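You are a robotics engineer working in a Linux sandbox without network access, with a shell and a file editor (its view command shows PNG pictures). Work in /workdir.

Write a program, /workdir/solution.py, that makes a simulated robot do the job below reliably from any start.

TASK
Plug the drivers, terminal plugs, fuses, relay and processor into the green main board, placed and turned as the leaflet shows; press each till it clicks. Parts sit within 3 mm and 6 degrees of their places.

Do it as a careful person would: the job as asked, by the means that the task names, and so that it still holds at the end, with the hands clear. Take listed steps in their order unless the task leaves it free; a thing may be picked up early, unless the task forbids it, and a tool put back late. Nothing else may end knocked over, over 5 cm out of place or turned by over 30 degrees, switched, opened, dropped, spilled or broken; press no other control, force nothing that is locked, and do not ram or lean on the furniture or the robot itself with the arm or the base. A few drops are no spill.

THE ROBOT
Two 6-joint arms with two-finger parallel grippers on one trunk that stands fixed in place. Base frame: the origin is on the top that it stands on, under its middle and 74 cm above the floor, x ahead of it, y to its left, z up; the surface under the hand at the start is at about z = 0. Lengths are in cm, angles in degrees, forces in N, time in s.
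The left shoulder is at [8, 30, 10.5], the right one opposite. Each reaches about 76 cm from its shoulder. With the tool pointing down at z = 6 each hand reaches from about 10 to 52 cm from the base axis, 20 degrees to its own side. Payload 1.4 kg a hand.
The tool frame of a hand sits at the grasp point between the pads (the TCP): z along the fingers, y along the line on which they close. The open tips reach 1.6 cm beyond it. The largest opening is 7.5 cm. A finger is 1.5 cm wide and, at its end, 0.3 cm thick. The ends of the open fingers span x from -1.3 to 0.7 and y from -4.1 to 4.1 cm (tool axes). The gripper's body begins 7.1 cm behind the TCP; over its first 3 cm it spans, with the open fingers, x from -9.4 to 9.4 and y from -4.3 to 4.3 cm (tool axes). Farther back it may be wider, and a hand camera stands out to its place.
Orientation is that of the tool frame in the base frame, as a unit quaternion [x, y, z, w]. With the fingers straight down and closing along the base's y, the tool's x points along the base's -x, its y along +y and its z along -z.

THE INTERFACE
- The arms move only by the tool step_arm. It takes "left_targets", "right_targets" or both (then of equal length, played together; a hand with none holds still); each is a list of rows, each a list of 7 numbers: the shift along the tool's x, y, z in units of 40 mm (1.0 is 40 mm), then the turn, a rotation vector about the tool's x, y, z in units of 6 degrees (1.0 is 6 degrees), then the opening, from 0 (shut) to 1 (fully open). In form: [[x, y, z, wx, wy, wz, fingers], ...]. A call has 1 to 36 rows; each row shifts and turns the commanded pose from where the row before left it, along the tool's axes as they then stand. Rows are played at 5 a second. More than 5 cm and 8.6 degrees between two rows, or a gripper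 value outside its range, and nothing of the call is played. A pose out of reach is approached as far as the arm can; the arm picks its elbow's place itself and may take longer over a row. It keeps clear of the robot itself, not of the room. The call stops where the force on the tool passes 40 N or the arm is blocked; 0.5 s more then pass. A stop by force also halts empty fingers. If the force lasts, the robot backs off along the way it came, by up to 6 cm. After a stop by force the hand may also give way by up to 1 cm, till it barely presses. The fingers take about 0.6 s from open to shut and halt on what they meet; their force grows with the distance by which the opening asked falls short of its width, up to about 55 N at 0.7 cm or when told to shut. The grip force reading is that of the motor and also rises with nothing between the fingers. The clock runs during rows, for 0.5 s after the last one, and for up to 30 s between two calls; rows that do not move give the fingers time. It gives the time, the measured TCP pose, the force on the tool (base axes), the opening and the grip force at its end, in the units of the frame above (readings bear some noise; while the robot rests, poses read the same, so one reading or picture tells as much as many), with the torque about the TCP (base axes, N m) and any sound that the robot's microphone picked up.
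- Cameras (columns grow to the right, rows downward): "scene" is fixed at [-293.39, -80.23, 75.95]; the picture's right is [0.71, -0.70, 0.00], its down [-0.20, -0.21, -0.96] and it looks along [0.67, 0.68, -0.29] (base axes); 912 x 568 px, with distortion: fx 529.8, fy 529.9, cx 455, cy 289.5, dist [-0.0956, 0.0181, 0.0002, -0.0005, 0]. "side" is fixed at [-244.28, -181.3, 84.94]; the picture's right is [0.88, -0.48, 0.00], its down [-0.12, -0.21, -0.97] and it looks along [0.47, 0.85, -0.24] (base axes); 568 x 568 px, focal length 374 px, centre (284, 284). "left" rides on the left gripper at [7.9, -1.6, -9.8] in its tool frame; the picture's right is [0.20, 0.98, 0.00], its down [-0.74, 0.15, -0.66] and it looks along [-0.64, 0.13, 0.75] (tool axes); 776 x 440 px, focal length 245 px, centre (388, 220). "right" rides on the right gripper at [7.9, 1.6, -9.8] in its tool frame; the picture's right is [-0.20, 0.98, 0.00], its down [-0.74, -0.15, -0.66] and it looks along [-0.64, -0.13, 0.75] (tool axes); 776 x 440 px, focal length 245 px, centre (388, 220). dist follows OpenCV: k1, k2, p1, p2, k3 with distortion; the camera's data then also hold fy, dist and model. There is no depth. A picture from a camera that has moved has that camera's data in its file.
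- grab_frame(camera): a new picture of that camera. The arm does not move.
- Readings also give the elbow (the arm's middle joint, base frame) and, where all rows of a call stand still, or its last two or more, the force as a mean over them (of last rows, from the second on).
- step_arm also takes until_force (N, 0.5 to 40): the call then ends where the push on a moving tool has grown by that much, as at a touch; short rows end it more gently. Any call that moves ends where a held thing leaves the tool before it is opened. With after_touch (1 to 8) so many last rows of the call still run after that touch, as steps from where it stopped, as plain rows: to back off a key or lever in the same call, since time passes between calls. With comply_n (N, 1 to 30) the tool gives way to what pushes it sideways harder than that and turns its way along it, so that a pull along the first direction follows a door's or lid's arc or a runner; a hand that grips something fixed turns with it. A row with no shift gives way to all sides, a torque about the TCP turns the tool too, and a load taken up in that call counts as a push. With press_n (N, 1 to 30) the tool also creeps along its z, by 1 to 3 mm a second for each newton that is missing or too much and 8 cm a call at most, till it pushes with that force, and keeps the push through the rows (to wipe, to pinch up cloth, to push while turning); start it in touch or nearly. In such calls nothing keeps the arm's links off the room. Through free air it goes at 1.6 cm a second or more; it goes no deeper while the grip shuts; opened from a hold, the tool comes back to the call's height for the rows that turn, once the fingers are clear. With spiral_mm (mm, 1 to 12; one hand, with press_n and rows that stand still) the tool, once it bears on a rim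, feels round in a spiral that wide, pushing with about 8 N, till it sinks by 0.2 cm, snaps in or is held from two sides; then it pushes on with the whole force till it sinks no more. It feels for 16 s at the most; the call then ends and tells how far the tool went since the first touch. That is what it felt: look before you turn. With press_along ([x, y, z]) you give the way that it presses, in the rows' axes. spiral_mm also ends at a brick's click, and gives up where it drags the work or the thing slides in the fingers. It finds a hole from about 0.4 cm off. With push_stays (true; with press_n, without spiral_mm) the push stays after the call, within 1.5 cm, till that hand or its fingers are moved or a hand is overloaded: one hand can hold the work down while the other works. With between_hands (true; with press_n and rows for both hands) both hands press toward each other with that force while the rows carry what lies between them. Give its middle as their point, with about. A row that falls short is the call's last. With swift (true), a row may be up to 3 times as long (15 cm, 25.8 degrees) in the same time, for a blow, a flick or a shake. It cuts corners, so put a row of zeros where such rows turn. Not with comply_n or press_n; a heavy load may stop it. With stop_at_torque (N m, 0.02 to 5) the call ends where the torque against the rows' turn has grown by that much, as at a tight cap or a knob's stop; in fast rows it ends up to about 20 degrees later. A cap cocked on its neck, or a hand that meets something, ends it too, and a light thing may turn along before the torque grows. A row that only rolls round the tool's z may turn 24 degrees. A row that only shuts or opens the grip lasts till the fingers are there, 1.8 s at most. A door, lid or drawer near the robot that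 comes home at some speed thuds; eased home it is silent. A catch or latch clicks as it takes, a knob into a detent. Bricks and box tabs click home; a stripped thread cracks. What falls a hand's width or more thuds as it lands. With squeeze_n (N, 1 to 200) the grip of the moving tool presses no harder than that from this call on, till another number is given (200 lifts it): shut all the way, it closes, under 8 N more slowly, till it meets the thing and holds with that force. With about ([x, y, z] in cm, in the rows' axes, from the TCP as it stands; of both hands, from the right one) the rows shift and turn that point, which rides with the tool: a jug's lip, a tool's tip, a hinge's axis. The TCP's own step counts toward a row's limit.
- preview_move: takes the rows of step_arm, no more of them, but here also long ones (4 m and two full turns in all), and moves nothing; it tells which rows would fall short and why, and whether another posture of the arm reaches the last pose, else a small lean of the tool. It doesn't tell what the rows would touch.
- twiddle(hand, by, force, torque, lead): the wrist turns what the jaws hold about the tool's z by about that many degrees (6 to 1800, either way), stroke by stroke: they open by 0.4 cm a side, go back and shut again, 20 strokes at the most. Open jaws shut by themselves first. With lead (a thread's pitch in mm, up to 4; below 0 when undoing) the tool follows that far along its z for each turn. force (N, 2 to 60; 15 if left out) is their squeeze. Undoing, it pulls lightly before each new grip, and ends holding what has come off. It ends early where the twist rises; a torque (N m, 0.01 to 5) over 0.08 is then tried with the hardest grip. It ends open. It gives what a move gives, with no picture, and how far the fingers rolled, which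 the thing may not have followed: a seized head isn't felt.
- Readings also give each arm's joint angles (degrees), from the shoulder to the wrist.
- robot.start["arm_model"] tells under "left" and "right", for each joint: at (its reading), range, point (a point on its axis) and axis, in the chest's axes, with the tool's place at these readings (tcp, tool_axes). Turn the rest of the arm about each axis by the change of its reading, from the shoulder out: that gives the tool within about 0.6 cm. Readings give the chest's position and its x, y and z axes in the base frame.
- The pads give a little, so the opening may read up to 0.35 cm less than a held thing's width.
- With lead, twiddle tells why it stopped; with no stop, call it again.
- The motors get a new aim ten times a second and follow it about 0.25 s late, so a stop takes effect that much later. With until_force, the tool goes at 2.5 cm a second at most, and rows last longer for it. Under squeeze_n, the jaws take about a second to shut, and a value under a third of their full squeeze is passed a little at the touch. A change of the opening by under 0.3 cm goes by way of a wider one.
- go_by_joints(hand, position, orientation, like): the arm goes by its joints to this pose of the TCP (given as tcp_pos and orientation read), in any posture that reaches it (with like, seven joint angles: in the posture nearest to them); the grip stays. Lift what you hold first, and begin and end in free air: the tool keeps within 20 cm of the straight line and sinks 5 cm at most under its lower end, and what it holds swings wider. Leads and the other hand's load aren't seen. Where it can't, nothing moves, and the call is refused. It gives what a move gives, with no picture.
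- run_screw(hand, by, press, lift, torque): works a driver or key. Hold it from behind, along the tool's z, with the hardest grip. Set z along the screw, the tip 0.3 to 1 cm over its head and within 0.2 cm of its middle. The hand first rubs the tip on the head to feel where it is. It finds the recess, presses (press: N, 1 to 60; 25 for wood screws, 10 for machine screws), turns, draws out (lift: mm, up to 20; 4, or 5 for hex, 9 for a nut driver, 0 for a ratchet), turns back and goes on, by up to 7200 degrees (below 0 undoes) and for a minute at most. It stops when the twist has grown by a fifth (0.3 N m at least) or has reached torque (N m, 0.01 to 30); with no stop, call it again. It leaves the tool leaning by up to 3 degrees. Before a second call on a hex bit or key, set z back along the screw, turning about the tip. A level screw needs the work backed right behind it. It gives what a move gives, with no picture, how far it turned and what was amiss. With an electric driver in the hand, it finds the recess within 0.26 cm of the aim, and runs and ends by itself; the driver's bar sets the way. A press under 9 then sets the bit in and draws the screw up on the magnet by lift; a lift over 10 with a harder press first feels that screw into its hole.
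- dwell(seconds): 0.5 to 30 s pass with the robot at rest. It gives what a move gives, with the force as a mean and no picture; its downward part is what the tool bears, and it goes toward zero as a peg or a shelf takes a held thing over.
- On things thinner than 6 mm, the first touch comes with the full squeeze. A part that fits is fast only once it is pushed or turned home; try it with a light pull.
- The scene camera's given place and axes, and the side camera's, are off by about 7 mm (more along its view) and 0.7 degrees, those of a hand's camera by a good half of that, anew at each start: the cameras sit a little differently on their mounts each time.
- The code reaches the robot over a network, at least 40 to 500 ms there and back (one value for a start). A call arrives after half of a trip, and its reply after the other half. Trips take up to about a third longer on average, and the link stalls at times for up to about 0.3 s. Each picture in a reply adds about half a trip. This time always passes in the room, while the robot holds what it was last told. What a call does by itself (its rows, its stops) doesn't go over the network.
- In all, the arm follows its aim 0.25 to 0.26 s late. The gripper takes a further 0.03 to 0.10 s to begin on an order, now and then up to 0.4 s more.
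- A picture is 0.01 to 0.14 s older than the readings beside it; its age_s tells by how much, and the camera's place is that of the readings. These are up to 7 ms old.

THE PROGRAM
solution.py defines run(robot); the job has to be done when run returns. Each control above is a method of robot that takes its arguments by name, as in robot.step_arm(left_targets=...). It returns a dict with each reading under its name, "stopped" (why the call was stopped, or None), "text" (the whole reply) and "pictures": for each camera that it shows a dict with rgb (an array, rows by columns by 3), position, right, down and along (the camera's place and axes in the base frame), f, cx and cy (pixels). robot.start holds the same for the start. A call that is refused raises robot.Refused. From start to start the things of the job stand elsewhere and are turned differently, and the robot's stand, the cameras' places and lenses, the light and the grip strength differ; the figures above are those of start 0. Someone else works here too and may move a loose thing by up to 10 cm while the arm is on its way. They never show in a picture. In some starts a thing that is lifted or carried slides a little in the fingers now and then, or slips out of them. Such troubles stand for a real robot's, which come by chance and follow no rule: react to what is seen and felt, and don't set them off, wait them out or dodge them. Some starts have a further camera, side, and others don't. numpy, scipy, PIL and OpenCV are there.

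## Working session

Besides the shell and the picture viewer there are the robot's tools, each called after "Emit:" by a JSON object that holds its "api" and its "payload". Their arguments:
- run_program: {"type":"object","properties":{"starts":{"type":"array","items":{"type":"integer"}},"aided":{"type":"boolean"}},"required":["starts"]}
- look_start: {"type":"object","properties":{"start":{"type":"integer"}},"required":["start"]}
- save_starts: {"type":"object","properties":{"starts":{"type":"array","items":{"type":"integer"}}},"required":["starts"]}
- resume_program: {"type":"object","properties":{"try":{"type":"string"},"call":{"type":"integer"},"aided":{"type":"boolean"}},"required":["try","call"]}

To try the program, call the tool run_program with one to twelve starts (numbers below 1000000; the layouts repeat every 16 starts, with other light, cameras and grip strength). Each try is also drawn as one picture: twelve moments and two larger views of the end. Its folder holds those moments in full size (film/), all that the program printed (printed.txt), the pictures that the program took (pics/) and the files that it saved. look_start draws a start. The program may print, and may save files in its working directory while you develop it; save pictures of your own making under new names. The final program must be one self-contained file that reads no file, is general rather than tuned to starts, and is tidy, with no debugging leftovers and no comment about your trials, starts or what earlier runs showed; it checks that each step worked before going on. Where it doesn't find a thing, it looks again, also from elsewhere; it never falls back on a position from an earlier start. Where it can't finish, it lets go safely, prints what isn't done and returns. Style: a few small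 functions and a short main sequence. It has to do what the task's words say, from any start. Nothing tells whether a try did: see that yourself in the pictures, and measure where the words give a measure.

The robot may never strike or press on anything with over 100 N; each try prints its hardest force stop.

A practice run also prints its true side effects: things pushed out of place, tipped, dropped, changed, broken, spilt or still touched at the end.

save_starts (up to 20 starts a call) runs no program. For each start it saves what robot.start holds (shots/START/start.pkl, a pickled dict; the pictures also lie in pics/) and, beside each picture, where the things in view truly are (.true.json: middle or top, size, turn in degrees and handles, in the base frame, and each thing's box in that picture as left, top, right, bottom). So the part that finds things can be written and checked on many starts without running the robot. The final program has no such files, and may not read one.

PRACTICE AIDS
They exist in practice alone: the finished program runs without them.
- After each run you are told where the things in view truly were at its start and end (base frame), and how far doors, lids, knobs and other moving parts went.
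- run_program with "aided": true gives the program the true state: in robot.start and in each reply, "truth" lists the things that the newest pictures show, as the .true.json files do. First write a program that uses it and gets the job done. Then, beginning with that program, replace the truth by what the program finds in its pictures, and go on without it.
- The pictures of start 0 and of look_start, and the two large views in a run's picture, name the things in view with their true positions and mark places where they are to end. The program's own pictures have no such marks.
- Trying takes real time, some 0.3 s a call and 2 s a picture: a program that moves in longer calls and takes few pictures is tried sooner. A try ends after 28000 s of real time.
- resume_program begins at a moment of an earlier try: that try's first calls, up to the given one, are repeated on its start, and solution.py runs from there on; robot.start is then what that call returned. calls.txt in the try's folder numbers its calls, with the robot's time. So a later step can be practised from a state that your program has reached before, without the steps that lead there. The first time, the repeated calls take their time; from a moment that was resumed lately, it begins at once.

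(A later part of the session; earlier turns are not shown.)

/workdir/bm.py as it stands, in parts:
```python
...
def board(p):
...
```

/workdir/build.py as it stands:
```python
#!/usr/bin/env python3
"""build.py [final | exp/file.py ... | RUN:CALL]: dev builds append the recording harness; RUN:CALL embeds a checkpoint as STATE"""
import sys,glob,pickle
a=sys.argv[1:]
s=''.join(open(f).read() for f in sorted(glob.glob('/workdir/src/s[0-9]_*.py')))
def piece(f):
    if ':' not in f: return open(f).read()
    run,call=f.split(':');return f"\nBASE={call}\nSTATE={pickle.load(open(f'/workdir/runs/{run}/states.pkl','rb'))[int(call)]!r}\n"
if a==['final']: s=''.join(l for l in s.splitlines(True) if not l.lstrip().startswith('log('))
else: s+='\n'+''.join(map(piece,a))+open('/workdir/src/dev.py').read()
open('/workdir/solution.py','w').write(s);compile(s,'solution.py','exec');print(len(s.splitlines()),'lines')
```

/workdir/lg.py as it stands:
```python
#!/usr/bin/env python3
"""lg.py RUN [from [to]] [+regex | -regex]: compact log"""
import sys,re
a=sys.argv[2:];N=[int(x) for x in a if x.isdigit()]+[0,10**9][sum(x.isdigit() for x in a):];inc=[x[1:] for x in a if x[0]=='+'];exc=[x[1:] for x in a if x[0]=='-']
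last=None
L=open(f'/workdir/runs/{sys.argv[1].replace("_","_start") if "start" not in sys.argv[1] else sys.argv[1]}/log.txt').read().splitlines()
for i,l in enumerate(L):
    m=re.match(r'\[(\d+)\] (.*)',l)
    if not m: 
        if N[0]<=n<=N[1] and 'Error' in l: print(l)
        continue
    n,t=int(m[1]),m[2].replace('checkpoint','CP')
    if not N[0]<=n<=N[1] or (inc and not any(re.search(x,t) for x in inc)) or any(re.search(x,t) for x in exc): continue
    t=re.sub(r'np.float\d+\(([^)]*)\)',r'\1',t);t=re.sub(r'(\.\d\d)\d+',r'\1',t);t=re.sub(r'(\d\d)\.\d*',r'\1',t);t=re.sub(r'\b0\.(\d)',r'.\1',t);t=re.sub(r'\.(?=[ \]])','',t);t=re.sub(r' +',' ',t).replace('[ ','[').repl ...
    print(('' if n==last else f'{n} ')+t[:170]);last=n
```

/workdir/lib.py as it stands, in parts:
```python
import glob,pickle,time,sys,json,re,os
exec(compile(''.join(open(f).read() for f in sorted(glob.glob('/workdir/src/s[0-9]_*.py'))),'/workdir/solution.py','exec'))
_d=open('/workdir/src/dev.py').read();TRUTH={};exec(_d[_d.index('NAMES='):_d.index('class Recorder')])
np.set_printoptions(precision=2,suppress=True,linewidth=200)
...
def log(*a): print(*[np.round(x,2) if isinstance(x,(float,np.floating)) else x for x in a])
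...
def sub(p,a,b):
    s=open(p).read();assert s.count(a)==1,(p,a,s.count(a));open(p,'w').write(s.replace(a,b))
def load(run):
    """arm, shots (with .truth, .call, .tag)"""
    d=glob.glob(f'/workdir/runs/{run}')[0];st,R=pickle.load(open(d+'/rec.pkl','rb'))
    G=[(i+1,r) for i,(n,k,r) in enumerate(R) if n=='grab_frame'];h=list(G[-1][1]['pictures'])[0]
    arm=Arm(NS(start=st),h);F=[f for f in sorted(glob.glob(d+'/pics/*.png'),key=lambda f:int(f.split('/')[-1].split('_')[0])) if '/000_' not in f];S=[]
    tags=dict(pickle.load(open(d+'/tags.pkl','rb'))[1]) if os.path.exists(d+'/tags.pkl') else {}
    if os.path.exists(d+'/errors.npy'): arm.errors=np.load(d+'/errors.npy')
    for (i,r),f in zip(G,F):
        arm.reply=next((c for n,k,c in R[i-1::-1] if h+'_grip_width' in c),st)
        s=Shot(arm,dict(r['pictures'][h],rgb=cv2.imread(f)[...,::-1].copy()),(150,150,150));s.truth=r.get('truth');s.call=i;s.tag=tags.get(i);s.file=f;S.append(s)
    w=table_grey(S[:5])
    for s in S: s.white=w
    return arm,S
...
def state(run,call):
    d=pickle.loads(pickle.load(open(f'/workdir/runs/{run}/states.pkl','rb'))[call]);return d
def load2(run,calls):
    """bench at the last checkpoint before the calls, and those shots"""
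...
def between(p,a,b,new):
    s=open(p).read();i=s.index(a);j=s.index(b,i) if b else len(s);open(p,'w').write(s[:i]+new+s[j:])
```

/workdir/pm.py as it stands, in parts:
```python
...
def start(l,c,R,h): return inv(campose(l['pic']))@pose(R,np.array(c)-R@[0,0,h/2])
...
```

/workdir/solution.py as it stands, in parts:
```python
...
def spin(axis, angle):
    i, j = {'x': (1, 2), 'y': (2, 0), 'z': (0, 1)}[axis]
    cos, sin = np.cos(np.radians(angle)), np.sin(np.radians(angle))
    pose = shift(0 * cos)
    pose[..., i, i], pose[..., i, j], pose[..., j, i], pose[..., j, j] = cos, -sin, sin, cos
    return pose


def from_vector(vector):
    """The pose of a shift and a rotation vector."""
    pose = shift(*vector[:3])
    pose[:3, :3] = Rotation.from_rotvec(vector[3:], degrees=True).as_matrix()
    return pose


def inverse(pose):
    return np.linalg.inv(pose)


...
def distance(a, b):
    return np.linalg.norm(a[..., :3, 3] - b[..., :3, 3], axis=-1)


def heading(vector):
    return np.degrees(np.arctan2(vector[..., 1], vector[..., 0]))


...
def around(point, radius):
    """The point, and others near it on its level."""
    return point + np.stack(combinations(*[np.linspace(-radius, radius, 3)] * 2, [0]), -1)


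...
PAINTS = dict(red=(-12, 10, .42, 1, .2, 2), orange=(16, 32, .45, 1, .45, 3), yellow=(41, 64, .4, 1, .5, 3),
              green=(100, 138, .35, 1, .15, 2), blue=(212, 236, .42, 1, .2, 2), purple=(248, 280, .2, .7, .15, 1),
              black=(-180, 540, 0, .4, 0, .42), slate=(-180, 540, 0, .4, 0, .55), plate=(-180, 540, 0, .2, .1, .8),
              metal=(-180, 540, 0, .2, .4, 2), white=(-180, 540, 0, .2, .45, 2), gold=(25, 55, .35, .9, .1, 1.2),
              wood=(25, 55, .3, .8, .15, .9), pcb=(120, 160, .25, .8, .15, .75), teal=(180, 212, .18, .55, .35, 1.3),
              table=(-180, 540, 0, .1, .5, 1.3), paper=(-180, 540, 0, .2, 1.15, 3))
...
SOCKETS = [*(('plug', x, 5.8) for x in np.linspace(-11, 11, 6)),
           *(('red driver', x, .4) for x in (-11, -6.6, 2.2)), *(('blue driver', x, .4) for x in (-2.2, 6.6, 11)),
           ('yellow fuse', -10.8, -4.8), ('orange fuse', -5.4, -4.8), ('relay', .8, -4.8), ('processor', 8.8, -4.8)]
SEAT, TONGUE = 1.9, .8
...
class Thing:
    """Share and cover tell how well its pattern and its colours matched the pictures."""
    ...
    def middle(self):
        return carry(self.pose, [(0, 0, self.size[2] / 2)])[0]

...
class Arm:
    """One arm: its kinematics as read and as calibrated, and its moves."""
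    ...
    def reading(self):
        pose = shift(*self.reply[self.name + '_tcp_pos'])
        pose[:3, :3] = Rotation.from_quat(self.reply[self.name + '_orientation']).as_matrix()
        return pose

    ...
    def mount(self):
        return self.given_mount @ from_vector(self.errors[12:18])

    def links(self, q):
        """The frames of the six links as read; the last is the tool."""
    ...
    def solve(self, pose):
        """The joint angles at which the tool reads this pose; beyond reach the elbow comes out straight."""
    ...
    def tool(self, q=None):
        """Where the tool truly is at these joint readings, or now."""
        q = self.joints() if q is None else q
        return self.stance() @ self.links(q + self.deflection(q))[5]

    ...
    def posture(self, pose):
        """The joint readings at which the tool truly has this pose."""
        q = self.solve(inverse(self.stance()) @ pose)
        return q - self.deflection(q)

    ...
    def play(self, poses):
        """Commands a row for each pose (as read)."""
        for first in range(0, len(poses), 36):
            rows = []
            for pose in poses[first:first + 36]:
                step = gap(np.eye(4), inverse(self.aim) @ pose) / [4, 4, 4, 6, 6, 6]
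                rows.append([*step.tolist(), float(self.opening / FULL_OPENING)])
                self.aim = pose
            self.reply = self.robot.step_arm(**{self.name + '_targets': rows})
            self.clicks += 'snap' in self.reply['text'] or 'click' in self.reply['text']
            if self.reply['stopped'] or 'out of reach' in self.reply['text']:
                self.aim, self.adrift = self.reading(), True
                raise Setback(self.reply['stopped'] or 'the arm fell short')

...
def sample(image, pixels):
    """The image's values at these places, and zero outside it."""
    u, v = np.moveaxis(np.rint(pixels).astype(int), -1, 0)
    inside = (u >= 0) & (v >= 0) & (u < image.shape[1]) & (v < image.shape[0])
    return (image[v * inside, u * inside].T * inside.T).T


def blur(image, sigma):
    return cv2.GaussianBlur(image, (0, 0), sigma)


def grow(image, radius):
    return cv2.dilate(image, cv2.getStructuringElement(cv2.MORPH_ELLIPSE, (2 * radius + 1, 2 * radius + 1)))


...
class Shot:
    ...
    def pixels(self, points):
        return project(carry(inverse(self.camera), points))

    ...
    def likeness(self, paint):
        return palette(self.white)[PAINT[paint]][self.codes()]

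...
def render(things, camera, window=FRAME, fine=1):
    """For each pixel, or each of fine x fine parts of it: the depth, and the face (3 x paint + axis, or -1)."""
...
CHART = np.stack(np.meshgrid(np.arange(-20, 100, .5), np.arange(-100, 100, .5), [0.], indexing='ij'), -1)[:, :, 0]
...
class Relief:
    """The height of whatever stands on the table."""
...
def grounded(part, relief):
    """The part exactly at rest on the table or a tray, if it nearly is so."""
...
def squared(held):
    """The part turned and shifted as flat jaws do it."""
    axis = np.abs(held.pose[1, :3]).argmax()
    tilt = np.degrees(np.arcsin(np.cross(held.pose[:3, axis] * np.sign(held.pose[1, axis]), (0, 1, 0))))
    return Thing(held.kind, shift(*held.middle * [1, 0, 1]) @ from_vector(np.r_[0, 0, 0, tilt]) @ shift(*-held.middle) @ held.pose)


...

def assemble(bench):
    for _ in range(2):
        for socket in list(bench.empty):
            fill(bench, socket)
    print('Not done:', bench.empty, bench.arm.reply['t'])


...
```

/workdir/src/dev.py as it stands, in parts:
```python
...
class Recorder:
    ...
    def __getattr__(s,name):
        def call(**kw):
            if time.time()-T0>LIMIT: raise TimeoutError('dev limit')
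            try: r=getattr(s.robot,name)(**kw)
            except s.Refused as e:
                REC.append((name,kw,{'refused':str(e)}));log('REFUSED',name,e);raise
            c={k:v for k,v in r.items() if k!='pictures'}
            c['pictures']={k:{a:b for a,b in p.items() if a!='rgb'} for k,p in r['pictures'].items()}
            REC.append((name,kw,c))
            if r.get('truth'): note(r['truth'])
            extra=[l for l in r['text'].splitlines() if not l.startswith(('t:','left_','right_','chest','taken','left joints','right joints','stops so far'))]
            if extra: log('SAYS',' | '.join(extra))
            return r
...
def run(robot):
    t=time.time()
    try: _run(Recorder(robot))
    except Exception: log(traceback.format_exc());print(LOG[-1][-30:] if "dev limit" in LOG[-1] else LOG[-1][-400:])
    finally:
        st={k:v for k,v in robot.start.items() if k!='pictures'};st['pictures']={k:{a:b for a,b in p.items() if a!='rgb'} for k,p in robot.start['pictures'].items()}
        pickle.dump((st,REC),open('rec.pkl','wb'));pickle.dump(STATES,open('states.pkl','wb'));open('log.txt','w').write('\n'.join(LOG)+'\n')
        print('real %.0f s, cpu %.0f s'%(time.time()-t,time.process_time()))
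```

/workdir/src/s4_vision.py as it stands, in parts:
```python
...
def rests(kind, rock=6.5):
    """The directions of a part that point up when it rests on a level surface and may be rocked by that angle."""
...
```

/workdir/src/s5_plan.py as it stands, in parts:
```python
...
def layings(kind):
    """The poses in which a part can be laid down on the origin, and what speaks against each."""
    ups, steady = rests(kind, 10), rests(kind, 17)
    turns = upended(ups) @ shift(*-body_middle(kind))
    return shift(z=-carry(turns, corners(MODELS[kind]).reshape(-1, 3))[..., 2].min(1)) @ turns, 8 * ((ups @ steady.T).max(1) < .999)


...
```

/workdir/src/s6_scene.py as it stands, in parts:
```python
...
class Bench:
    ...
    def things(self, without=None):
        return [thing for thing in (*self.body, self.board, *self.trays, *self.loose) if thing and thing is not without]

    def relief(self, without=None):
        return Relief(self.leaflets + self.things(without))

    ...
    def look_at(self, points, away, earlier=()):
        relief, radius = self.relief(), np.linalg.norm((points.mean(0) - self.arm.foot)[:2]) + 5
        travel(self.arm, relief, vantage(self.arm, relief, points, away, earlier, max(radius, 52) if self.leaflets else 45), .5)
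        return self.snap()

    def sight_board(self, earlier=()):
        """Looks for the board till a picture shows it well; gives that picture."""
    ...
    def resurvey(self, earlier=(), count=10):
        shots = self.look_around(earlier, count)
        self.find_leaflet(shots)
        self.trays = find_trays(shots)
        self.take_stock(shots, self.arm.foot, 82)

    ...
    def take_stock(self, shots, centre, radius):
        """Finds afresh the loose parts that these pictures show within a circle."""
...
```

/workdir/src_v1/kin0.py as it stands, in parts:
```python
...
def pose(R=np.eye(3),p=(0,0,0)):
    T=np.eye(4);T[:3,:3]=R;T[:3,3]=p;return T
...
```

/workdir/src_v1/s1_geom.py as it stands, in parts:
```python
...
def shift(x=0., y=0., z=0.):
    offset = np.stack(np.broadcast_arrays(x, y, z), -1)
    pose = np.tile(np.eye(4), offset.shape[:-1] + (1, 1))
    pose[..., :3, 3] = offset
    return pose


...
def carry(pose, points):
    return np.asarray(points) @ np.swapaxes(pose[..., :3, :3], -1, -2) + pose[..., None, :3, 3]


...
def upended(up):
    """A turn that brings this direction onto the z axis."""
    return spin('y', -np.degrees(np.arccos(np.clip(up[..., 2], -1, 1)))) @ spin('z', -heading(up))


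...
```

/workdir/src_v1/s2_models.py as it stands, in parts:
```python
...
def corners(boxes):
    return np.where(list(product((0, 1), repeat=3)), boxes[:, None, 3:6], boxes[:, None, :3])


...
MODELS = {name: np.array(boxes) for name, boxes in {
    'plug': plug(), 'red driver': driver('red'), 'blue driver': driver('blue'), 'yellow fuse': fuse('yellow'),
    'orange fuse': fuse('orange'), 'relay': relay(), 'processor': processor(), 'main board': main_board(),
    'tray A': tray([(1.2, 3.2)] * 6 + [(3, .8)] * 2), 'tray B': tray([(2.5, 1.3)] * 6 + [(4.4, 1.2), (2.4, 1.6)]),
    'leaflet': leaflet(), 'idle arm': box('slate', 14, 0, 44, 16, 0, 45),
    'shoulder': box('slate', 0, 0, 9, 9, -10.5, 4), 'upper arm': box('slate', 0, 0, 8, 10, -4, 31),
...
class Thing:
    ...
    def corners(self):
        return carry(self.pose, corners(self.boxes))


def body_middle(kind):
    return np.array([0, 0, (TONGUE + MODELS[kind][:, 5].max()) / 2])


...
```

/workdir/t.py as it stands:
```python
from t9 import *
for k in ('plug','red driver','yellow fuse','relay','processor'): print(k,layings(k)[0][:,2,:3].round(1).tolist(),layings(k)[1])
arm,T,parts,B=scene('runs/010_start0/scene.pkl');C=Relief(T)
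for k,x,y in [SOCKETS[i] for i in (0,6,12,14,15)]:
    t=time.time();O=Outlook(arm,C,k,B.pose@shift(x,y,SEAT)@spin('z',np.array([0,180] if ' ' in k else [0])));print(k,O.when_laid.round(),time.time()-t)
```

```bash
cd /workdir && cat > e.py <<'E'
from lib import *
between('src/s5_plan.py',"    ups, steady = rests(kind, 10)","def table_cost",'''    turns = upended(rests(kind)) @ shift(*-body_middle(kind))
    unsteady = sum(9 * ((rests(kind) @ rests(kind, rock).T).max(1) < .999) for rock in (10, 17))
    return shift(z=-carry(turns, corners(MODELS[kind]).reshape(-1, 3))[..., 2].min(1)) @ turns, unsteady


''')
E
python3 e.py; export OMP_NUM_THREADS=1; python3 t.py | tail -5; time python3 t9.py | cut -c1-130
```

```text
plug [37. 46. 35. 33. 16. 25.] 0.1323854923248291
red driver [25. 27. 25. 32. 34. 42. 25. 34. 32. 25. 27. 25.] 0.15465569496154785
yellow fuse [33. 22. 42. 22. 33.] 0.08705282211303711
relay [39. 37. 34. 24. 23. 18.] 0.08339428901672363
processor [48. 16. 62. 16. 16. 48.] 0.0754995346069336
== runs/010_start0/scene.pkl detours 4 16s views [9, 9, 9, 9, 9, 9, 8, 8, 2, 8, 9, 2, 9, 1, 8, 8]
red driver r 71.4 upz 1.0
   grip 256.7 147.3 [ 2. -53.8 -11.3 26. -0.4 0.3 0.6] tilt 54.6 [-10. 75. 24. 32. 69. -49.]
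   drag 19.4 on top 1 [ -6. 67. 40. 27. 80. -99.] [0. 1. 0.]
   grip 266.5 157.0 [ 2. -54.4 -15.7 19.4 -0.2 0.1 1.2] tilt 56.0 [-11. 75. 24. 29. 72. -42.]
   drag 19.0 on top 1 [ -7. 70. 35. 30. 111. 102.] [-0.5 -0.9 0. ]
   grip 43.8 19.1 [ 2. -50.1 -21.3 -8.7 -0.2 -0.1 0.9] tilt 53.3 [ -9. 73. 25. 31. 81. -14.]
== runs/010_start12/scene.pkl detours 4 14s views [9, 8, 7, 6, 2, 9, 9, 9, 8, 2, 9, 8, 1, 9, 9, 8]
red driver r 7.0 upz 1.0
   grip 21.6 21.1 [ 2. 20.6 4.1 3.8 -0.2 -0.4 1.1] tilt 21.0 [-41. -9. 142. 66. 90. 22.]
orange fuse r 26.3 upz 0.0
   grip 47.2 21.9 [ 5. -51. 0. 0. -0.3 0. 0.6] tilt 51.0 [ 36. -26. 158. 7. 55. -36.]
== runs/010_start13/scene.pkl detours 3 10s views [9, 9, 8, 9, 9, 8, 2, 6, 8, 8, 8, 1, 1, 6, 9]

== runs/010_start4/scene.pkl detours 7 14s views [9, 8, 9, 6, 9, 2, 8, 8, 8, 9, 5, 8, 9, 9, 9, 3]
plug r 58.1 upz 0.1
   grip 47.8 3.6 [ 3. -129. 0. 0. 0. 0. 1.1] tilt 44.3 [-26. 42. 79. 12. 91. 8.]
   rest 34.9 up [0. 1. 0.] [ 49.4 -26.6] [ 8. 19. 112. 10. 107. 15.]
   grip 38.9 8.6 [ 5. -48. 0. 0. -0.3 0. 1.1] tilt 48.0 [-10. 37. 85. 51. 45. -86.]
   rest 32.3 up [-1. 0. 0.] [13.6 8.4] [ 99. 51. 70. 77. 130. -62.]
   grip 32.1 0.1 [ 0. -108. 0. 0. 0.8 0. 1.1] tilt 18.0 [79. 25. 97. 38. 93. 0.]
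   rest 10.0 up [-1. 0. 0.] [-1.7 12. ] [100. 37. 76. 67. 110. 97.]
   grip 10.0 3.1 [ 0. -51. 0. 0. -0.2 0. 1.1] tilt 39.0 [78. 44. 80. 63. 54. 71.]
== runs/010_start6/scene.pkl detours 4 12s views [9, 9, 9, 9, 9, 9, 9, 9, 9, 9, 9, 9, 9, 9, 9, 8]

== runs/010_start7/scene.pkl detours 2 11s views [6, 9, 9, 8, 7, 7, 8, 9, 3, 8, 8, 4, 9, 9, 9, 9]

== runs/011_start1/scene.pkl detours 3 11s views [7, 8, 8, 9, 9, 7, 8, 8, 3, 8, 8, 4, 9, 9, 8, 9]

== runs/011_start11/scene.pkl detours 7 16s views [9, 9, 7, 9, 5, 9, 9, 9, 9, 9, 8, 9, 1, 1, 9, 3]

== runs/011_start5/scene.pkl detours 4 13s views [9, 8, 9, 8, 8, 7, 7, 6, 5, 8, 8, 8, 9, 9, 8, 8]
plug r 26.6 upz 0.1
   grip 45.8 5.5 [ 3. -108. 0. 0. 0. 0. 1.1] tilt 34.3 [ 54. -23. 152. 18. 84. -54.]
   rest 26.3 up [0. 1. 0.] [29.8 44.8] [-32. 3. 125. 35. 95. 13.]
   grip 30.3 6.0 [ 4. 129. 0. 0. -0.2 0. 1.1] tilt 51.0 [ -55. 15. 119. 58. 41. -105.]
   rest 5.7 up [1. 0. 0.] [38.5 50.8] [-54. 43. 84. 72. 56. 61.]
   grip 4.9 2.5 [ 0. 39. 0. 0. -0.3 0. 1.1] tilt 51.0 [-34. -4. 147. -13. 88. -2.]
== runs/011_start8/scene.pkl detours 1 8s views [8, 8, 8, 8, 9, 7, 7, 8, 6, 8, 6, 4, 9, 9, 9, 9]

== runs/012_start2/scene.pkl detours 5 13s views [7, 9, 9, 1, 9, 8, 8, 7, 5, 8, 5, 2, 9, 1, 8, 9]
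plug r 21.8 upz 0.0
   grip 41.4 0.2 [ 1. 84. 0. 0. 0.6 0. 1.1] tilt 6.0 [ 46. -3. 132. 45. 89. -1.]
   rest 28.2 up [0. 1. 0.] [ 18.6 -15.6] [ 75. 50. 56. 67. 86. -28.]
   grip 32.2 6.6 [ 4. 129. 0. 0. 0.1 0. 1.1] tilt 51.0 [ 87. 32. 95. 31. 137. 66.]
   rest 8.3 up [1. 0. 0.] [28.8 44.5] [-66. 6. 139. 38. 52. 85.]
   grip 7.0 3.8 [ 0. 39. 0. 0. -0.3 0. 1.1] tilt 51.0 [-10. -27. 159. 9. 127. 39.]
plug r 36.8 upz 0.1
   grip 49.2 0.8 [ 0. -81. 0. 0. 0.3 0. 1.1] tilt 2.5 [54. 35. 78. 66. 92. 12.]
   rest 35.1 up [-1. 0. 0.] [33.8 38.2] [ -3. 22. 104. 59. 97. -46.]
   grip 39.1 6.2 [ 5. -141. 0. 0. -0.2 0. 1.1] tilt 51.0 [ 2. -15. 153. 1. 125. 37.]
   rest 17.6 up [ 0. -1. 0.] [29.6 41.4] [-60. -6. 153. 21. 53. 111.]
   grip 14.5 2.4 [ 1. -57. 0. 0. 0. 0. 1.1] tilt 33.0 [-43. 40. 89. 79. 74. 30.]
yellow fuse r 65.2 upz -0.0
   grip 234.5 123.2 [ 1. 46.5 13.9 10.6 -0.2 -0. 1. ] tilt 45.2 [ -4. 67. 32. 39. 114. 31.]
== runs/012_start3/scene.pkl detours 4 12s views [2, 9, 8, 9, 8, 8, 7, 4, 2, 8, 5, 8, 1, 1, 8, 8]

== runs/012_start9/scene.pkl detours 6 15s views [9, 9, 9, 6, 9, 8, 8, 9, 8, 8, 8, 7, 9, 9, 9, 9]
plug r 28.4 upz -0.0
   grip 40.6 1.4 [ 1. 78. 0. 0. 0.1 0. 1.1] tilt 12.0 [-39. 5. 121. 39. 98. 42.]
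   rest 25.8 up [0. 1. 0.] [ 42.6 -20.4] [ 15. 22. 100. 42. 95. 32.]
   grip 29.5 5.7 [ 4. 129. 0. 0. -0.2 0. 1.1] tilt 51.0 [ -2. 15. 119. 25. 40. -68.]
   rest 9.1 up [1. 0. 0.] [21. 10.7] [ 90. 34. 96. 43. 128. -88.]
   grip 8.3 5.4 [ 0. 39. 0. 0. 0. 0. 1.1] tilt 51.0 [ 61. 8. 132. -14. 67. -16.]
real	1m27.823s
user	2m31.506s
sys	0m10.527s
```

```bash
cd /workdir && echo 'LIMIT=2700' > exp/limit.py && ./build.py exp/limit.py
```

```text
1586 lines
```

Emit:
{"api": "run_program", "payload": {"starts": [0,1,3,4,6,12], "aided": true}}

```text
start 0: the program ran to its end; ended at 88 s after 37 calls; force stops 0; side effects: none; picture: runs/018_start0/film.png
truly, at the start (base frame, cm): green main board middle [39.7, 21.1, 1.4], turned 133.0 degrees; motor driver middle [43.5, 45.5, 1.2], turned -7.0 degrees; motor driver middle [54.9, 29.8, 1.2], turned -103.0 degrees; motor driver middle [45.9, 34.3, 1.2], turned -149.0 degrees; motor driver middle [75.9, 38.9, 1.2], turned -29.0 degrees; motor driver middle [73.5, 32.0, 1.2], turned 137.0 degrees; motor driver middle [71.1, 40.8, 1.1], turned 171.0 degrees; terminal plug middle [16.5, -5.5, 1.3], turned 104.0 degrees; terminal plug middle [60.2, 14.3, 0.7], turned -49.0 degrees; plug-in fuse middle [55.5, 11.6, 0.4], turned 167.0 degrees; plug-in fuse middle [66.2, 35.2, 1.8], turned -55.0 degrees; power relay middle [15.8, 10.0, 2.6], turned 153.0 degrees; processor module middle [12.0, 14.4, 1.0], turned -156.0 degrees; drive unit parts board middle [59.2, 39.1, 1.0], turned -135.0 degrees; drive unit parts board middle [23.1, 3.0, 1.0], turned -135.0 degrees; drive unit leaflet middle [62.1, -2.1, 13.3], turned -133.0 degrees
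truly, at the end (base frame, cm): green main board middle [39.7, 21.1, 1.4], turned 133.0 degrees; motor driver middle [43.5, 45.5, 1.2], turned -7.0 degrees; motor driver middle [54.9, 29.8, 1.2], turned -103.0 degrees; motor driver middle [45.9, 34.3, 1.2], turned -149.0 degrees; motor driver middle [75.9, 38.9, 1.2], turned -29.0 degrees; motor driver middle [73.5, 32.0, 1.2], turned 137.0 degrees; motor driver middle [71.1, 40.8, 1.1], turned 171.0 degrees; terminal plug middle [10.5, 1.2, 1.3], turned 81.0 degrees; terminal plug middle [16.5, -5.5, 1.3], turned 104.0 degrees; terminal plug middle [60.2, 14.3, 0.7], turned -49.0 degrees; terminal plug middle [15.3, 0.4, 2.3], turned 117.0 degrees; terminal plug middle [25.4, 16.3, 1.3], turned 73.0 degrees; terminal plug middle [23.4, 19.4, 1.3], turned -48.0 degrees; plug-in fuse middle [55.5, 11.6, 0.4], turned 167.0 degrees; plug-in fuse middle [66.2, 35.2, 1.8], turned -55.0 degrees; power relay middle [15.8, 10.0, 2.6], turned 153.0 degrees
truly, parts that move: brown mailer left outer wall turns from 90 (shut) to 0 (open) degrees: -0 at the start, -0 to -0 on the way, -0 at the end; brown mailer front wall turns from 90 (shut) to 0 (open) degrees: 0 at the start, 0 to 0 on the way, 0 at the end; brown mailer left inner wall turns from 90 (shut) to 0 (open) degrees: 0 at the start, 0 to 0 on the way, 0 at the end
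xt_step(bench, socket)
    ~~~~~~~~~^^^^^^^^^^^^^^^
  File "solution.py", line 1491, in next_step
    fetch(bench, socket)
    ~~~~~^^^^^^^^^^^^^^^
  File "solution.py", line 1357, in fetch
    search(bench, socket[0])
    ~~~~~~^^^^^^^^^^^^^^^^^^
  File "solution.py", line 1326, in search
    if not bench.parts(kind):
           ^^^^^^^^^^^
AttributeError: 'Bench' object has no attribute 'parts'

real 274 s, cpu 83 s

start 1: the program ran to its end; ended at 96 s after 37 calls; force stops 0; side effects: none; picture: runs/018_start1/film.png
truly, at the start (base frame, cm): green main board middle [38.1, 23.1, 1.4], turned -138.0 degrees; motor driver middle [65.5, 46.3, 1.2], turned 133.0 degrees; motor driver middle [55.8, 44.3, 2.1], turned 74.0 degrees; motor driver middle [60.0, 54.7, 1.2], turned 166.0 degrees; motor driver middle [40.7, 45.5, 1.2], turned -129.0 degrees; motor driver middle [35.6, 40.1, 1.2], turned 134.0 degrees; motor driver middle [51.1, 53.2, 1.2], turned 14.0 degrees; terminal plug middle [10.5, 2.8, 1.3], turned 105.0 degrees; terminal plug middle [46.6, 8.0, 1.3], turned -44.0 degrees; terminal plug middle [37.3, -2.9, 1.3], turned -157.0 degrees; terminal plug middle [18.3, 21.8, 1.3], turned 97.0 degrees; terminal plug middle [32.6, -7.8, 1.3], turned 93.0 degrees; terminal plug middle [11.2, 11.7, 1.3], turned -148.0 degrees; plug-in fuse middle [64.4, 25.7, 1.1], turned 177.0 degrees; plug-in fuse middle [60.1, 24.7, 0.4], turned -31.0 degrees; power relay middle [40.1, 5.9, 1.6], turned -81.0 degrees
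truly, at the end (base frame, cm): green main board middle [38.1, 23.1, 1.4], turned -138.0 degrees; motor driver middle [65.5, 46.3, 1.2], turned 133.0 degrees; motor driver middle [55.8, 44.3, 2.1], turned 74.0 degrees; motor driver middle [60.0, 54.7, 1.2], turned 166.0 degrees; motor driver middle [40.7, 45.5, 1.2], turned -129.0 degrees; motor driver middle [35.6, 40.1, 1.2], turned 134.0 degrees; motor driver middle [51.1, 53.2, 1.2], turned 14.0 degrees; terminal plug middle [10.5, 2.8, 1.3], turned 105.0 degrees; terminal plug middle [46.6, 8.0, 1.3], turned -44.0 degrees; terminal plug middle [37.3, -2.9, 1.3], turned -157.0 degrees; terminal plug middle [18.3, 21.8, 1.3], turned 97.0 degrees; terminal plug middle [32.6, -7.8, 1.3], turned 93.0 degrees; terminal plug middle [11.2, 11.7, 1.3], turned -148.0 degrees; plug-in fuse middle [64.4, 25.7, 1.1], turned 177.0 degrees; plug-in fuse middle [60.1, 24.7, 0.4], turned -31.0 degrees; power relay middle [40.1, 5.9, 1.6], turned -81.0 degrees
xt_step(bench, socket)
    ~~~~~~~~~^^^^^^^^^^^^^^^
  File "solution.py", line 1491, in next_step
    fetch(bench, socket)
    ~~~~~^^^^^^^^^^^^^^^
  File "solution.py", line 1357, in fetch
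    search(bench, socket[0])
    ~~~~~~^^^^^^^^^^^^^^^^^^
  File "solution.py", line 1326, in search
    if not bench.parts(kind):
           ^^^^^^^^^^^
AttributeError: 'Bench' object has no attribute 'parts'

real 288 s, cpu 83 s

start 3: the program ran to its end; ended at 106 s after 37 calls; force stops 0; side effects: none; picture: runs/018_start3/film.png
truly, at the start (base frame, cm): green main board middle [26.7, 34.0, 1.4], turned 134.0 degrees; motor driver middle [56.0, 59.0, 1.2], turned -49.0 degrees; motor driver middle [50.4, 30.5, 1.2], turned 45.0 degrees; motor driver middle [51.9, 61.9, 1.2], turned -129.0 degrees; motor driver middle [40.9, 39.1, 1.2], turned 21.0 degrees; terminal plug middle [25.4, -5.9, 1.3], turned 64.0 degrees; terminal plug middle [21.5, -4.2, 1.3], turned -126.0 degrees; plug-in fuse middle [58.5, 28.0, 0.4], turned 28.0 degrees; power relay middle [41.2, 12.2, 1.6], turned -52.0 degrees; processor module middle [42.4, 21.9, 1.0], turned 17.0 degrees; drive unit parts board middle [14.0, 9.7, 1.0], turned -143.0 degrees; drive unit parts board middle [52.1, 46.2, 1.0], turned -135.0 degrees; drive unit leaflet middle [54.7, 7.1, 13.3], turned -134.0 degrees
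truly, at the end (base frame, cm): green main board middle [26.7, 34.0, 1.4], turned 134.0 degrees; motor driver middle [50.4, 30.5, 1.2], turned 45.0 degrees; motor driver middle [51.9, 61.9, 1.2], turned -129.0 degrees; motor driver middle [67.0, 44.9, 1.1], turned 92.0 degrees; terminal plug middle [3.7, 14.7, 2.3], turned -54.0 degrees; terminal plug middle [26.7, 4.6, 2.3], turned -134.0 degrees; terminal plug middle [25.4, -5.9, 1.3], turned 64.0 degrees; terminal plug middle [34.8, 17.1, 1.3], turned -105.0 degrees; terminal plug middle [16.8, 8.5, 2.3], turned -149.0 degrees; terminal plug middle [21.5, -4.2, 1.3], turned -126.0 degrees; plug-in fuse middle [55.6, 43.1, 1.4], turned 150.0 degrees; power relay middle [41.2, 12.2, 1.6], turned -52.0 degrees; processor module middle [42.4, 21.9, 1.0], turned 17.0 degrees; drive unit leaflet middle [54.7, 7.1, 13.3], turned -134.0 degrees; drive unit parts board middle [14.0, 9.7, 1.0], turned -143.0 degrees; drive unit parts board middle [52.1, 46.2, 1.0], turned -135.0 degrees
xt_step(bench, socket)
    ~~~~~~~~~^^^^^^^^^^^^^^^
  File "solution.py", line 1491, in next_step
    fetch(bench, socket)
    ~~~~~^^^^^^^^^^^^^^^
  File "solution.py", line 1357, in fetch
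    search(bench, socket[0])
    ~~~~~~^^^^^^^^^^^^^^^^^^
  File "solution.py", line 1326, in search
    if not bench.parts(kind):
           ^^^^^^^^^^^
AttributeError: 'Bench' object has no attribute 'parts'

real 309 s, cpu 85 s

start 4: the program ran to its end; ended at 83 s after 37 calls; force stops 0; side effects: none; picture: runs/018_start4/film.png
truly, at the start (base frame, cm): green main board middle [33.0, -32.0, 1.4], turned -45.0 degrees; motor driver middle [45.1, -22.2, 1.2], turned -143.0 degrees; motor driver middle [31.7, -13.9, 1.2], turned 48.0 degrees; motor driver middle [16.7, -0.2, 1.7], turned -163.0 degrees; motor driver middle [20.8, -37.9, 1.2], turned -17.0 degrees; motor driver middle [24.4, 3.0, 1.2], turned -167.0 degrees; motor driver middle [11.6, -7.8, 2.2], turned 85.0 degrees; terminal plug middle [47.6, -62.8, 0.7], turned -75.0 degrees; terminal plug middle [59.0, -36.2, 2.3], turned 46.0 degrees; terminal plug middle [38.2, -52.8, 1.3], turned 30.0 degrees; terminal plug middle [47.2, -50.1, 2.3], turned -131.0 degrees; terminal plug middle [59.5, -55.6, 0.7], turned -127.0 degrees; plug-in fuse middle [38.8, -18.0, 0.4], turned 77.0 degrees; plug-in fuse middle [16.8, -11.4, 1.4], turned -120.0 degrees; power relay middle [67.3, -36.9, 1.4], turned 143.0 degrees; processor module middle [64.3, -55.0, 1.0], turned -149.0 degrees
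truly, at the end (base frame, cm): green main board middle [33.0, -32.0, 1.4], turned -45.0 degrees; motor driver middle [45.1, -22.2, 1.2], turned -143.0 degrees; motor driver middle [31.7, -13.9, 1.2], turned 48.0 degrees; motor driver middle [16.7, -0.2, 1.7], turned -163.0 degrees; motor driver middle [20.8, -37.9, 1.2], turned -17.0 degrees; motor driver middle [24.4, 3.0, 1.2], turned -167.0 degrees; motor driver middle [11.6, -7.8, 2.2], turned 85.0 degrees; terminal plug middle [47.6, -62.8, 0.7], turned -75.0 degrees; terminal plug middle [59.0, -36.2, 2.3], turned 46.0 degrees; terminal plug middle [38.2, -52.8, 1.3], turned 30.0 degrees; terminal plug middle [47.2, -50.1, 2.3], turned -131.0 degrees; terminal plug middle [59.5, -55.6, 0.7], turned -127.0 degrees; plug-in fuse middle [38.8, -18.0, 0.4], turned 77.0 degrees; plug-in fuse middle [16.8, -11.4, 1.4], turned -120.0 degrees; power relay middle [67.3, -36.9, 1.4], turned 143.0 degrees; processor module middle [64.3, -55.0, 1.0], turned -149.0 degrees
xt_step(bench, socket)
    ~~~~~~~~~^^^^^^^^^^^^^^^
  File "solution.py", line 1491, in next_step
    fetch(bench, socket)
    ~~~~~^^^^^^^^^^^^^^^
  File "solution.py", line 1357, in fetch
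    search(bench, socket[0])
    ~~~~~~^^^^^^^^^^^^^^^^^^
  File "solution.py", line 1326, in search
    if not bench.parts(kind):
           ^^^^^^^^^^^
AttributeError: 'Bench' object has no attribute 'parts'

real 275 s, cpu 83 s

start 6: the program ran to its end; ended at 99 s after 38 calls; force stops 0; side effects: none; picture: runs/018_start6/film.png
truly, at the start (base frame, cm): green main board middle [25.7, -31.0, 1.4], turned -90.0 degrees; motor driver middle [42.8, -30.7, 1.2], turned 78.0 degrees; motor driver middle [11.5, -17.1, 1.2], turned -126.0 degrees; motor driver middle [19.7, -7.3, 2.1], turned 160.0 degrees; motor driver middle [36.0, -3.5, 2.1], turned -138.0 degrees; motor driver middle [37.4, -14.6, 1.3], turned -1.0 degrees; motor driver middle [44.5, -6.6, 1.2], turned 143.0 degrees; terminal plug middle [44.8, -63.3, 1.3], turned -62.0 degrees; terminal plug middle [39.6, -63.1, 2.3], turned -33.0 degrees; terminal plug middle [38.3, -44.9, 1.3], turned -118.0 degrees; terminal plug middle [46.0, -51.4, 0.7], turned 92.0 degrees; terminal plug middle [11.3, -43.6, 1.3], turned 135.0 degrees; terminal plug middle [38.5, -33.4, 1.3], turned -68.0 degrees; plug-in fuse middle [43.6, -18.6, 0.4], turned -143.0 degrees; plug-in fuse middle [13.0, 1.7, 0.4], turned -87.0 degrees; power relay middle [23.2, -47.5, 2.0], turned 78.0 degrees
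truly, at the end (base frame, cm): green main board middle [25.7, -31.0, 1.4], turned -90.0 degrees; motor driver middle [42.8, -30.7, 1.2], turned 78.0 degrees; motor driver middle [11.5, -17.1, 1.2], turned -126.0 degrees; motor driver middle [19.7, -7.3, 2.1], turned 160.0 degrees; motor driver middle [36.0, -3.5, 2.1], turned -138.0 degrees; motor driver middle [37.4, -14.6, 1.3], turned -1.0 degrees; motor driver middle [44.5, -6.6, 1.2], turned 143.0 degrees; terminal plug middle [44.8, -63.3, 1.3], turned -62.0 degrees; terminal plug middle [39.6, -63.1, 2.3], turned -33.0 degrees; terminal plug middle [46.0, -51.4, 0.7], turned 92.0 degrees; terminal plug middle [38.5, -33.4, 1.3], turned -68.0 degrees; plug-in fuse middle [43.6, -18.6, 0.4], turned -143.0 degrees; plug-in fuse middle [13.0, 1.7, 0.4], turned -87.0 degrees; processor module middle [23.1, -67.5, 1.0], turned -82.0 degrees; drive unit parts board middle [29.2, -5.5, 1.0], turned -90.0 degrees; drive unit leaflet middle [60.4, -32.6, 13.3], turned -89.0 degrees
xt_step(bench, socket)
    ~~~~~~~~~^^^^^^^^^^^^^^^
  File "solution.py", line 1491, in next_step
    fetch(bench, socket)
    ~~~~~^^^^^^^^^^^^^^^
  File "solution.py", line 1357, in fetch
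    search(bench, socket[0])
    ~~~~~~^^^^^^^^^^^^^^^^^^
  File "solution.py", line 1326, in search
    if not bench.parts(kind):
           ^^^^^^^^^^^
AttributeError: 'Bench' object has no attribute 'parts'

real 302 s, cpu 85 s

start 12: the program ran to its end; ended at 113 s after 37 calls; force stops 0; side effects: none; picture: runs/018_start12/film.png
truly, at the start (base frame, cm): green main board middle [32.1, -36.4, 1.4], turned 52.0 degrees; motor driver middle [45.3, -14.8, 1.2], turned 123.0 degrees; terminal plug middle [59.5, -27.3, 1.3], turned -32.0 degrees; terminal plug middle [39.9, -58.0, 1.3], turned -32.0 degrees; terminal plug middle [53.2, -22.5, 1.3], turned 134.0 degrees; terminal plug middle [50.1, -19.0, 1.3], turned -5.0 degrees; terminal plug middle [69.8, -50.3, 1.3], turned -134.0 degrees; power relay middle [64.2, -53.9, 1.6], turned -93.0 degrees; processor module middle [43.8, -62.7, 1.0], turned 47.0 degrees; drive unit parts board middle [53.5, -44.5, 1.0], turned -43.0 degrees; drive unit parts board middle [17.5, -11.5, 1.0], turned -45.0 degrees
truly, at the end (base frame, cm): green main board middle [32.1, -36.4, 1.4], turned 52.0 degrees; motor driver middle [13.8, -32.5, 1.2], turned -63.0 degrees; motor driver middle [17.3, -25.9, 1.2], turned -74.0 degrees; motor driver middle [45.3, -14.8, 1.2], turned 123.0 degrees; terminal plug middle [69.8, -50.3, 1.3], turned -134.0 degrees; power relay middle [64.2, -53.9, 1.6], turned -93.0 degrees; processor module middle [43.8, -62.7, 1.0], turned 47.0 degrees; drive unit parts board middle [17.5, -11.5, 1.0], turned -45.0 degrees
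truly, parts that move: brown mailer left outer wall turns from 90 (shut) to 0 (open) degrees: -0 at the start, -0 to -0 on the way, -0 at the end; brown mailer left inner wall turns from 90 (shut) to 0 (open) degrees: 0 at the start, 0 to 0 on the way, 0 at the end
xt_step(bench, socket)
    ~~~~~~~~~^^^^^^^^^^^^^^^
  File "solution.py", line 1491, in next_step
    fetch(bench, socket)
    ~~~~~^^^^^^^^^^^^^^^
  File "solution.py", line 1357, in fetch
    search(bench, socket[0])
    ~~~~~~^^^^^^^^^^^^^^^^^^
  File "solution.py", line 1326, in search
    if not bench.parts(kind):
           ^^^^^^^^^^^
AttributeError: 'Bench' object has no attribute 'parts'

real 286 s, cpu 82 s
```

```bash
cd /workdir && cat > e.py <<'E'
from lib import *
sub('src/s6_scene.py',"    def relief(self",'''    def parts(self, kind):
        return [part for part in self.loose if part.kind == kind]

    def relief(self''')
sub('src/dev.py','''print(LOG[-1][-30:] if "dev limit" in LOG[-1] else LOG[-1][-400:])''','print(LOG[-1].splitlines()[-1])')
E
python3 e.py; cat > fake.py <<'E'
"""fake.py RUN_N [events]: smoke test of solution.py in a kinematic world drawn by its own renderer. events: drop=call board=call"""
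import lib
from lib import *
d=state(sys.argv[1].replace('_','_start'),min(pickle.load(open(f"runs/{sys.argv[1].replace('_','_start')}/states.pkl",'rb'))));EV=dict((a.split('=')[0],int(a.split('=')[1])) for a in sys.argv[2:])
COL=dict(red=(200,40,40),orange=(240,120,30),yellow=(230,200,40),green=(50,170,60),blue=(40,80,200),purple=(80,50,120),black=(25,25,25),slate=(50,50,55),plate=(90,90,90),metal=(190,190,190),white=(230,230,230),gold=(150,120,40),wood=(110,90,50),pcb=(30,80,50),teal=(80,115,130),table=(150,150,150),paper=(220,220,220))
LUT=np.array([np.array(COL[p])*s for p in PAINTS for s in(.6,.8,1)]+[(150,150,150)])
class Fake:
    class Refused(Exception): pass
    def __init__(s):
        s.start=pickle.load(open(f"shots/{int(sys.argv[1].split('_')[1])%16}/start.pkl",'rb'));s.r={k:v for k,v in s.start.items() if k!='pictures'};s.arms={h:Arm(s,h) for h in('left','right')};s.n=0;s.held=None;s.snapped=False
        s.board=Thing(*d['board'][:2]);s.big=[Thing(*t[:2]) for t in d['lists']['trays']];s.parts=[grounded(Thing(*t[:2]),Relief(s.big)) for t in d['lists']['loose']]
    def reply(s,h,text=''):
        a=s.arms[h];s.n+=1;s.r.update({h+'_tcp_pos':a.aim[:3,3].tolist(),h+'_orientation':Rotation.from_matrix(a.aim[:3,:3]).as_quat().tolist(),'text':text,'stopped':None});a.reply=s.r;return dict(s.r,pictures={})
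    def go_by_joints(s,hand,position,orientation): return s.reply(hand)
    def step_arm(s,**k):
        h=list(k)[0].split('_')[0];a=s.arms[h];text='';assert len(k[h+'_targets'])<=36
        for row in k[h+'_targets']:
            assert np.linalg.norm(row[:3])<1.25 and np.linalg.norm(row[3:6])<1.43 and 0<=row[6]<=1,row
            w=row[6]*7.5
            if w>0: s.held=None
            elif not s.held and s.r[h+'_grip_width']>0:
                p=min(s.parts,key=lambda p:np.linalg.norm(p.middle-a.tool()[:3,3]));q=Thing(p.kind,inverse(a.tool())@p.pose)
                if np.linalg.norm(q.middle-[0,0,1.3])<1.8: s.held=p,squared(q);s.snapped=False
            a.aim=a.aim@from_vector(np.array(row[:6])*[4,4,4,6,6,6]);s.r['t']+=.2;s.r[h+'_grip_width']=np.ptp(s.held[1].corners[0,:,1]) if s.held else w
            if s.held:
                p=s.held[0];p.pose=a.tool(a.solve(a.aim))@s.held[1].pose
                for _,x,y in SOCKETS:
                    if distance(p.pose,s.board.pose@shift(x,y,SEAT))<.3 and s.snapped is False: text='heard: snap';s.snapped=shift(x,y,SEAT)@spin('z',90*round(heading((inverse(s.board.pose)@p.pose)[:3,0])/90))
                if s.snapped is not False: p.pose=s.board.pose@s.snapped;p.seat=s.snapped
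        r=s.reply(h,text)
        if s.held and s.snapped is not False:
            aim=a.aim;a.aim=a.links(a.posture(s.held[0].pose@inverse(s.held[1].pose)))[5];r=s.reply(h,text);a.aim=aim
        elif s.held and s.n>EV.get('drop',1e9): del EV['drop'];p=s.held[0];p.pose=shift(*p.middle[:2]+[1,2])@layings(p.kind)[0][1];s.held=None;r[h+'_grip_width']=s.r[h+'_grip_width']=0;r['stopped']='it fell'
        if s.n>EV.get('board',1e9):
            del EV['board'];s.board.pose=shift(3,-4)@s.board.pose@spin('z',8)
            for p in s.parts: p.pose=s.board.pose@p.seat if hasattr(p,'seat') else p.pose
        return r
    def grab_frame(s,camera):
        a=s.arms[camera];c=a.reading()@a.given_mount;rgb=np.uint8(blur(np.float32(LUT[render([s.board,*s.big,*s.parts],a.tool()@a.mount())[1]]),.8))
        return dict(text='',pictures={camera:dict(rgb=rgb,position=c[:3,3],right=c[:3,0],down=c[:3,1],along=c[:3,2])})
G={};exec(compile(open('solution.py').read(),'/workdir/solution.py','exec'),G);F=Fake();os.makedirs('runs/000_start0',exist_ok=True);os.chdir('runs/000_start0')
if 'only' in EV: G['assemble']=lambda b:[G['fill'](b,SOCKETS[i]) for i in (0,12,15)]
G['run'](F)
E
./build.py exp/limit.py; export OMP_NUM_THREADS=1; time python3 fake.py 018_0 only=1 drop=20 board=50; ./lg.py 000_0 -^calib -^stock -^hold -^press -^sight -^last -^at| cut -c1-130 | head -50
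```

```text
1589 lines
Still running in the background as job /tmp/bash_jobs.1000/4c1245ff5d8b (pid 5146).
```

```bash
cd /workdir && kill -- -5146; ./lg.py 000_0 -^calib  -^hold -^press -^sight -^last -^at| cut -c1-130 | awk 'NR<8 || NR>24' | head -40
```

```text
27 leaflet .07 [93 38 0 0 0 84]
37 leaflet .07 [93 42 0 0 0 84]
stock plug .28 [60 15 1.4] True plug at [61 14 .68] r 57 up [0 -1 .01] yaw -50 sh .99 cv .95
stock plug .2 [17 -5.5 1.4] True plug at [17 -5.35 1.32] r 37 up [-.03 0 1] yaw 106 sh .98 cv .59
stock plug .18 [24 19 1.4] True plug at [24 19 1.26] r 21 up [0 .01 1] yaw -48 sh .98 cv .59
stock plug .2 [26 16 1.4] True plug at [26 16 1.3] r 25 up [0 0 1] yaw 74 sh .98 cv .59
stock plug .18 [11 1.5 1.4] True plug at [11 1.26 1.42] r 29 up [-.13 -.18 .98] yaw 84 sh .97 cv .71
grip 1.43 .5 [3 3 0 0 .45 0 1.1] tilt 5.44 [60 14 112 57 84 86]
41 stock plug .21 [16 1 1.4] True plug at [16 .69 2.28] r 31 up [0 0 -1] yaw -62 sh .96 cv .77
stock plug .22 [17 -5.5 1.4] True plug at [17 -5.32 1.29] r 37 up [0 0 1] yaw 106 sh .99 cv .68
grip 1.43 .5 [1 3 0 0 .45 0 1.1] tilt 3.0 [80 25 96 59 92 -84]
46 SETBACK it fell
CP 46 t=55 ('plug', -11, 5.8)
55 stock plug .19 [18 -3.5 1.4] True plug at [19 -3.32 .66] r 36 up [0 -1 0] yaw 90 sh .88 cv .61
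stock plug .21 [16 .5 1.4] True plug at [16 .69 1.54] r 31 up [0 .01 1] yaw 118 sh .92 cv .56
stock plug .17 [11 1.5 1.4] True plug at [11 1.29 1.37] r 29 up [-.09 -.17 .98] yaw 82 sh .98 cv .60
grip 41 2.95 [1 -141 0 0 -.15 0 1.1] tilt 51 [26 55 57 42 135 55]
grip 5.32 4.8 [1 15 0 0 .3 0 1.1] tilt 15 [10 6 126 58 78 51]
grip 1.43 .5 [3 3 0 0 .45 0 1.1] tilt 3.0 [30 11 116 56 89 14]
grip 58 11 [3 93 0 0 -.3 0 1.1] tilt 3.0 [61 27 94 60 86 62]
grip 1.44 .51 [3 3 0 0 .45 0 1.1] tilt 3.34 [60 12 114 54 86 88]
grip 11 5.72 [2 -42 0 0 .15 0 1.1] tilt 47 [76 -24 157 -1 80 -21]
59 stock plug .21 [26 16 1.4] True plug at [26 16 1.31] r 25 up [0 0 1] yaw 74 sh .99 cv .70
stock plug .21 [24 19 1.4] True plug at [24 19 1.3] r 21 up [0 0 1] yaw -47 sh .99 cv .68
grip 1.43 .5 [3 3 0 0 .45 0 1.1] tilt 3.0 [30 11 116 56 89 14]
66 CP 66 t=75 ('plug', -11, 5.8)
seat [.92] True [22 44 63 75 87 65]
71 SAYS heard: snap
77 check [(.93, .17), (.3, .1)] [-.02 0 -.03 .08 .64 .14] plug at [43 9.41 3.19] r 43 up [0 0 1] yaw 133 sh .00 cv .00
CP 77 t=86 ('yellow fuse', -10, -4.8)
grip 33 6.5 [4 -18 0 0 .3 0 1.1] tilt 18 [20 60 39 63 92 7]
81 stock plug .21 [60 14 1.4] True plug at [61 14 .83] r 57 up [.03 -1 -.05] yaw -52 sh .89 cv .88
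stock plug .05 [55 12 1.4] True plug at [56 11 1.08] r 53 up [-.54 .72 .43] yaw 155 sh .50 cv .18
stock plug .05 [51 7.5 1.4] True plug at [48 5.7 2.22] r 49 up [-1 .08 .01] yaw 133 sh .40 cv .34
stock plug .04 [51 7.5 1.4] True plug at [50 8.1 1.36] r 49 up [.61 .77 .2] yaw 57 sh .83 cv .14
stock red driver .16 [51 10 1.4] True red driver at [50 10 4.18] r 49 up [-.39 -.17 .9] yaw 140 sh .39 cv .38
stock red driver .04 [49 11 1.4] False red driver at [51 10 2.12] r 50 up [.04 -.49 .87] yaw 151 sh -2.43 cv -.00
stock yellow fuse .09 [55 14 1.4] False yellow fuse at [54 13 .19] r 51 up [-.04 .37 .93] yaw 140 sh .93 cv .02
stock orange fuse .08 [52 17 1.4] True orange fuse at [49 16 3.45] r 46 up [-.42 .54 -.73] yaw 127 sh .71 cv .13
stock relay .11 [52 10 1.4] False relay at [55 8.4 -1.49] r 54 up [.65 -.26 .71] yaw -42 sh .91 cv -.09
```

```bash
cd /workdir && cat > e.py <<'E'
from lib import *
between('src/s6_scene.py',"    def inspect(self","    def take_stock",'''    def upset(self, shot, point, radius):
        """Whether the colour of the main board or a tray shows near a point where the table should be bare."""
        bare = 1 - grow(np.uint8(render(self.leaflets + self.things(), shot.camera)[1] >= 0), 8)
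        odd = np.uint8(np.maximum(shot.likeness('pcb'), shot.likeness('teal')) > .8) * bare * shot.open
        near = CHART[np.linalg.norm(CHART - point, axis=-1) < radius + 3]
        log('upset', sample(1 - grow(1 - odd, 5), shot.pixels(near)).sum())
        return sample(1 - grow(1 - odd, 5), shot.pixels(near)).sum() > 40

    def inspect(self, point, radius, count=2):
        """Looks closely at what lies round a point."""
        shots = []
        for _ in range(count):
            shots.append(self.look_at(around(point, radius / 2), radius + 7, shots))
        if any(self.upset(shot, point, radius) for shot in shots):
            self.resurvey([self.sight_board()])
        self.take_stock(shots, point, radius)

''')
E
python3 e.py; cat > t.py <<'E'
from lib import *
b,S=load2('017_10',[39,41,240,242,266,268,284,286])
for s,p in zip(S,np.repeat([[75,30,1],[28,-4,2],[34,-10,1],[41,47,1]],2,0)): b.upset(s,p,13)
b.trays[0].pose=shift(3,0)@b.trays[0].pose;b.trays[1].pose=shift(3,0)@b.trays[1].pose;b.board.pose=shift(3,3)@b.board.pose
for s,p in zip(S,np.repeat([[75,30,1],[28,-4,2],[34,-10,1],[41,47,1]],2,0)): b.upset(s,p,7)
E
export OMP_NUM_THREADS=1; python3 t.py | tr '\n' ' '; ./build.py exp/limit.py; python3 -m pyflakes solution.py 2>&1 | head
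```

```text
upset 0 upset 0 upset 0 upset 0 upset 0 upset 0 upset 4 upset 0 upset 0 upset 0 upset 63 upset 62 upset 29 upset 6 upset 3 upset 8 1599 lines
python3.13: No module named pyflakes
```

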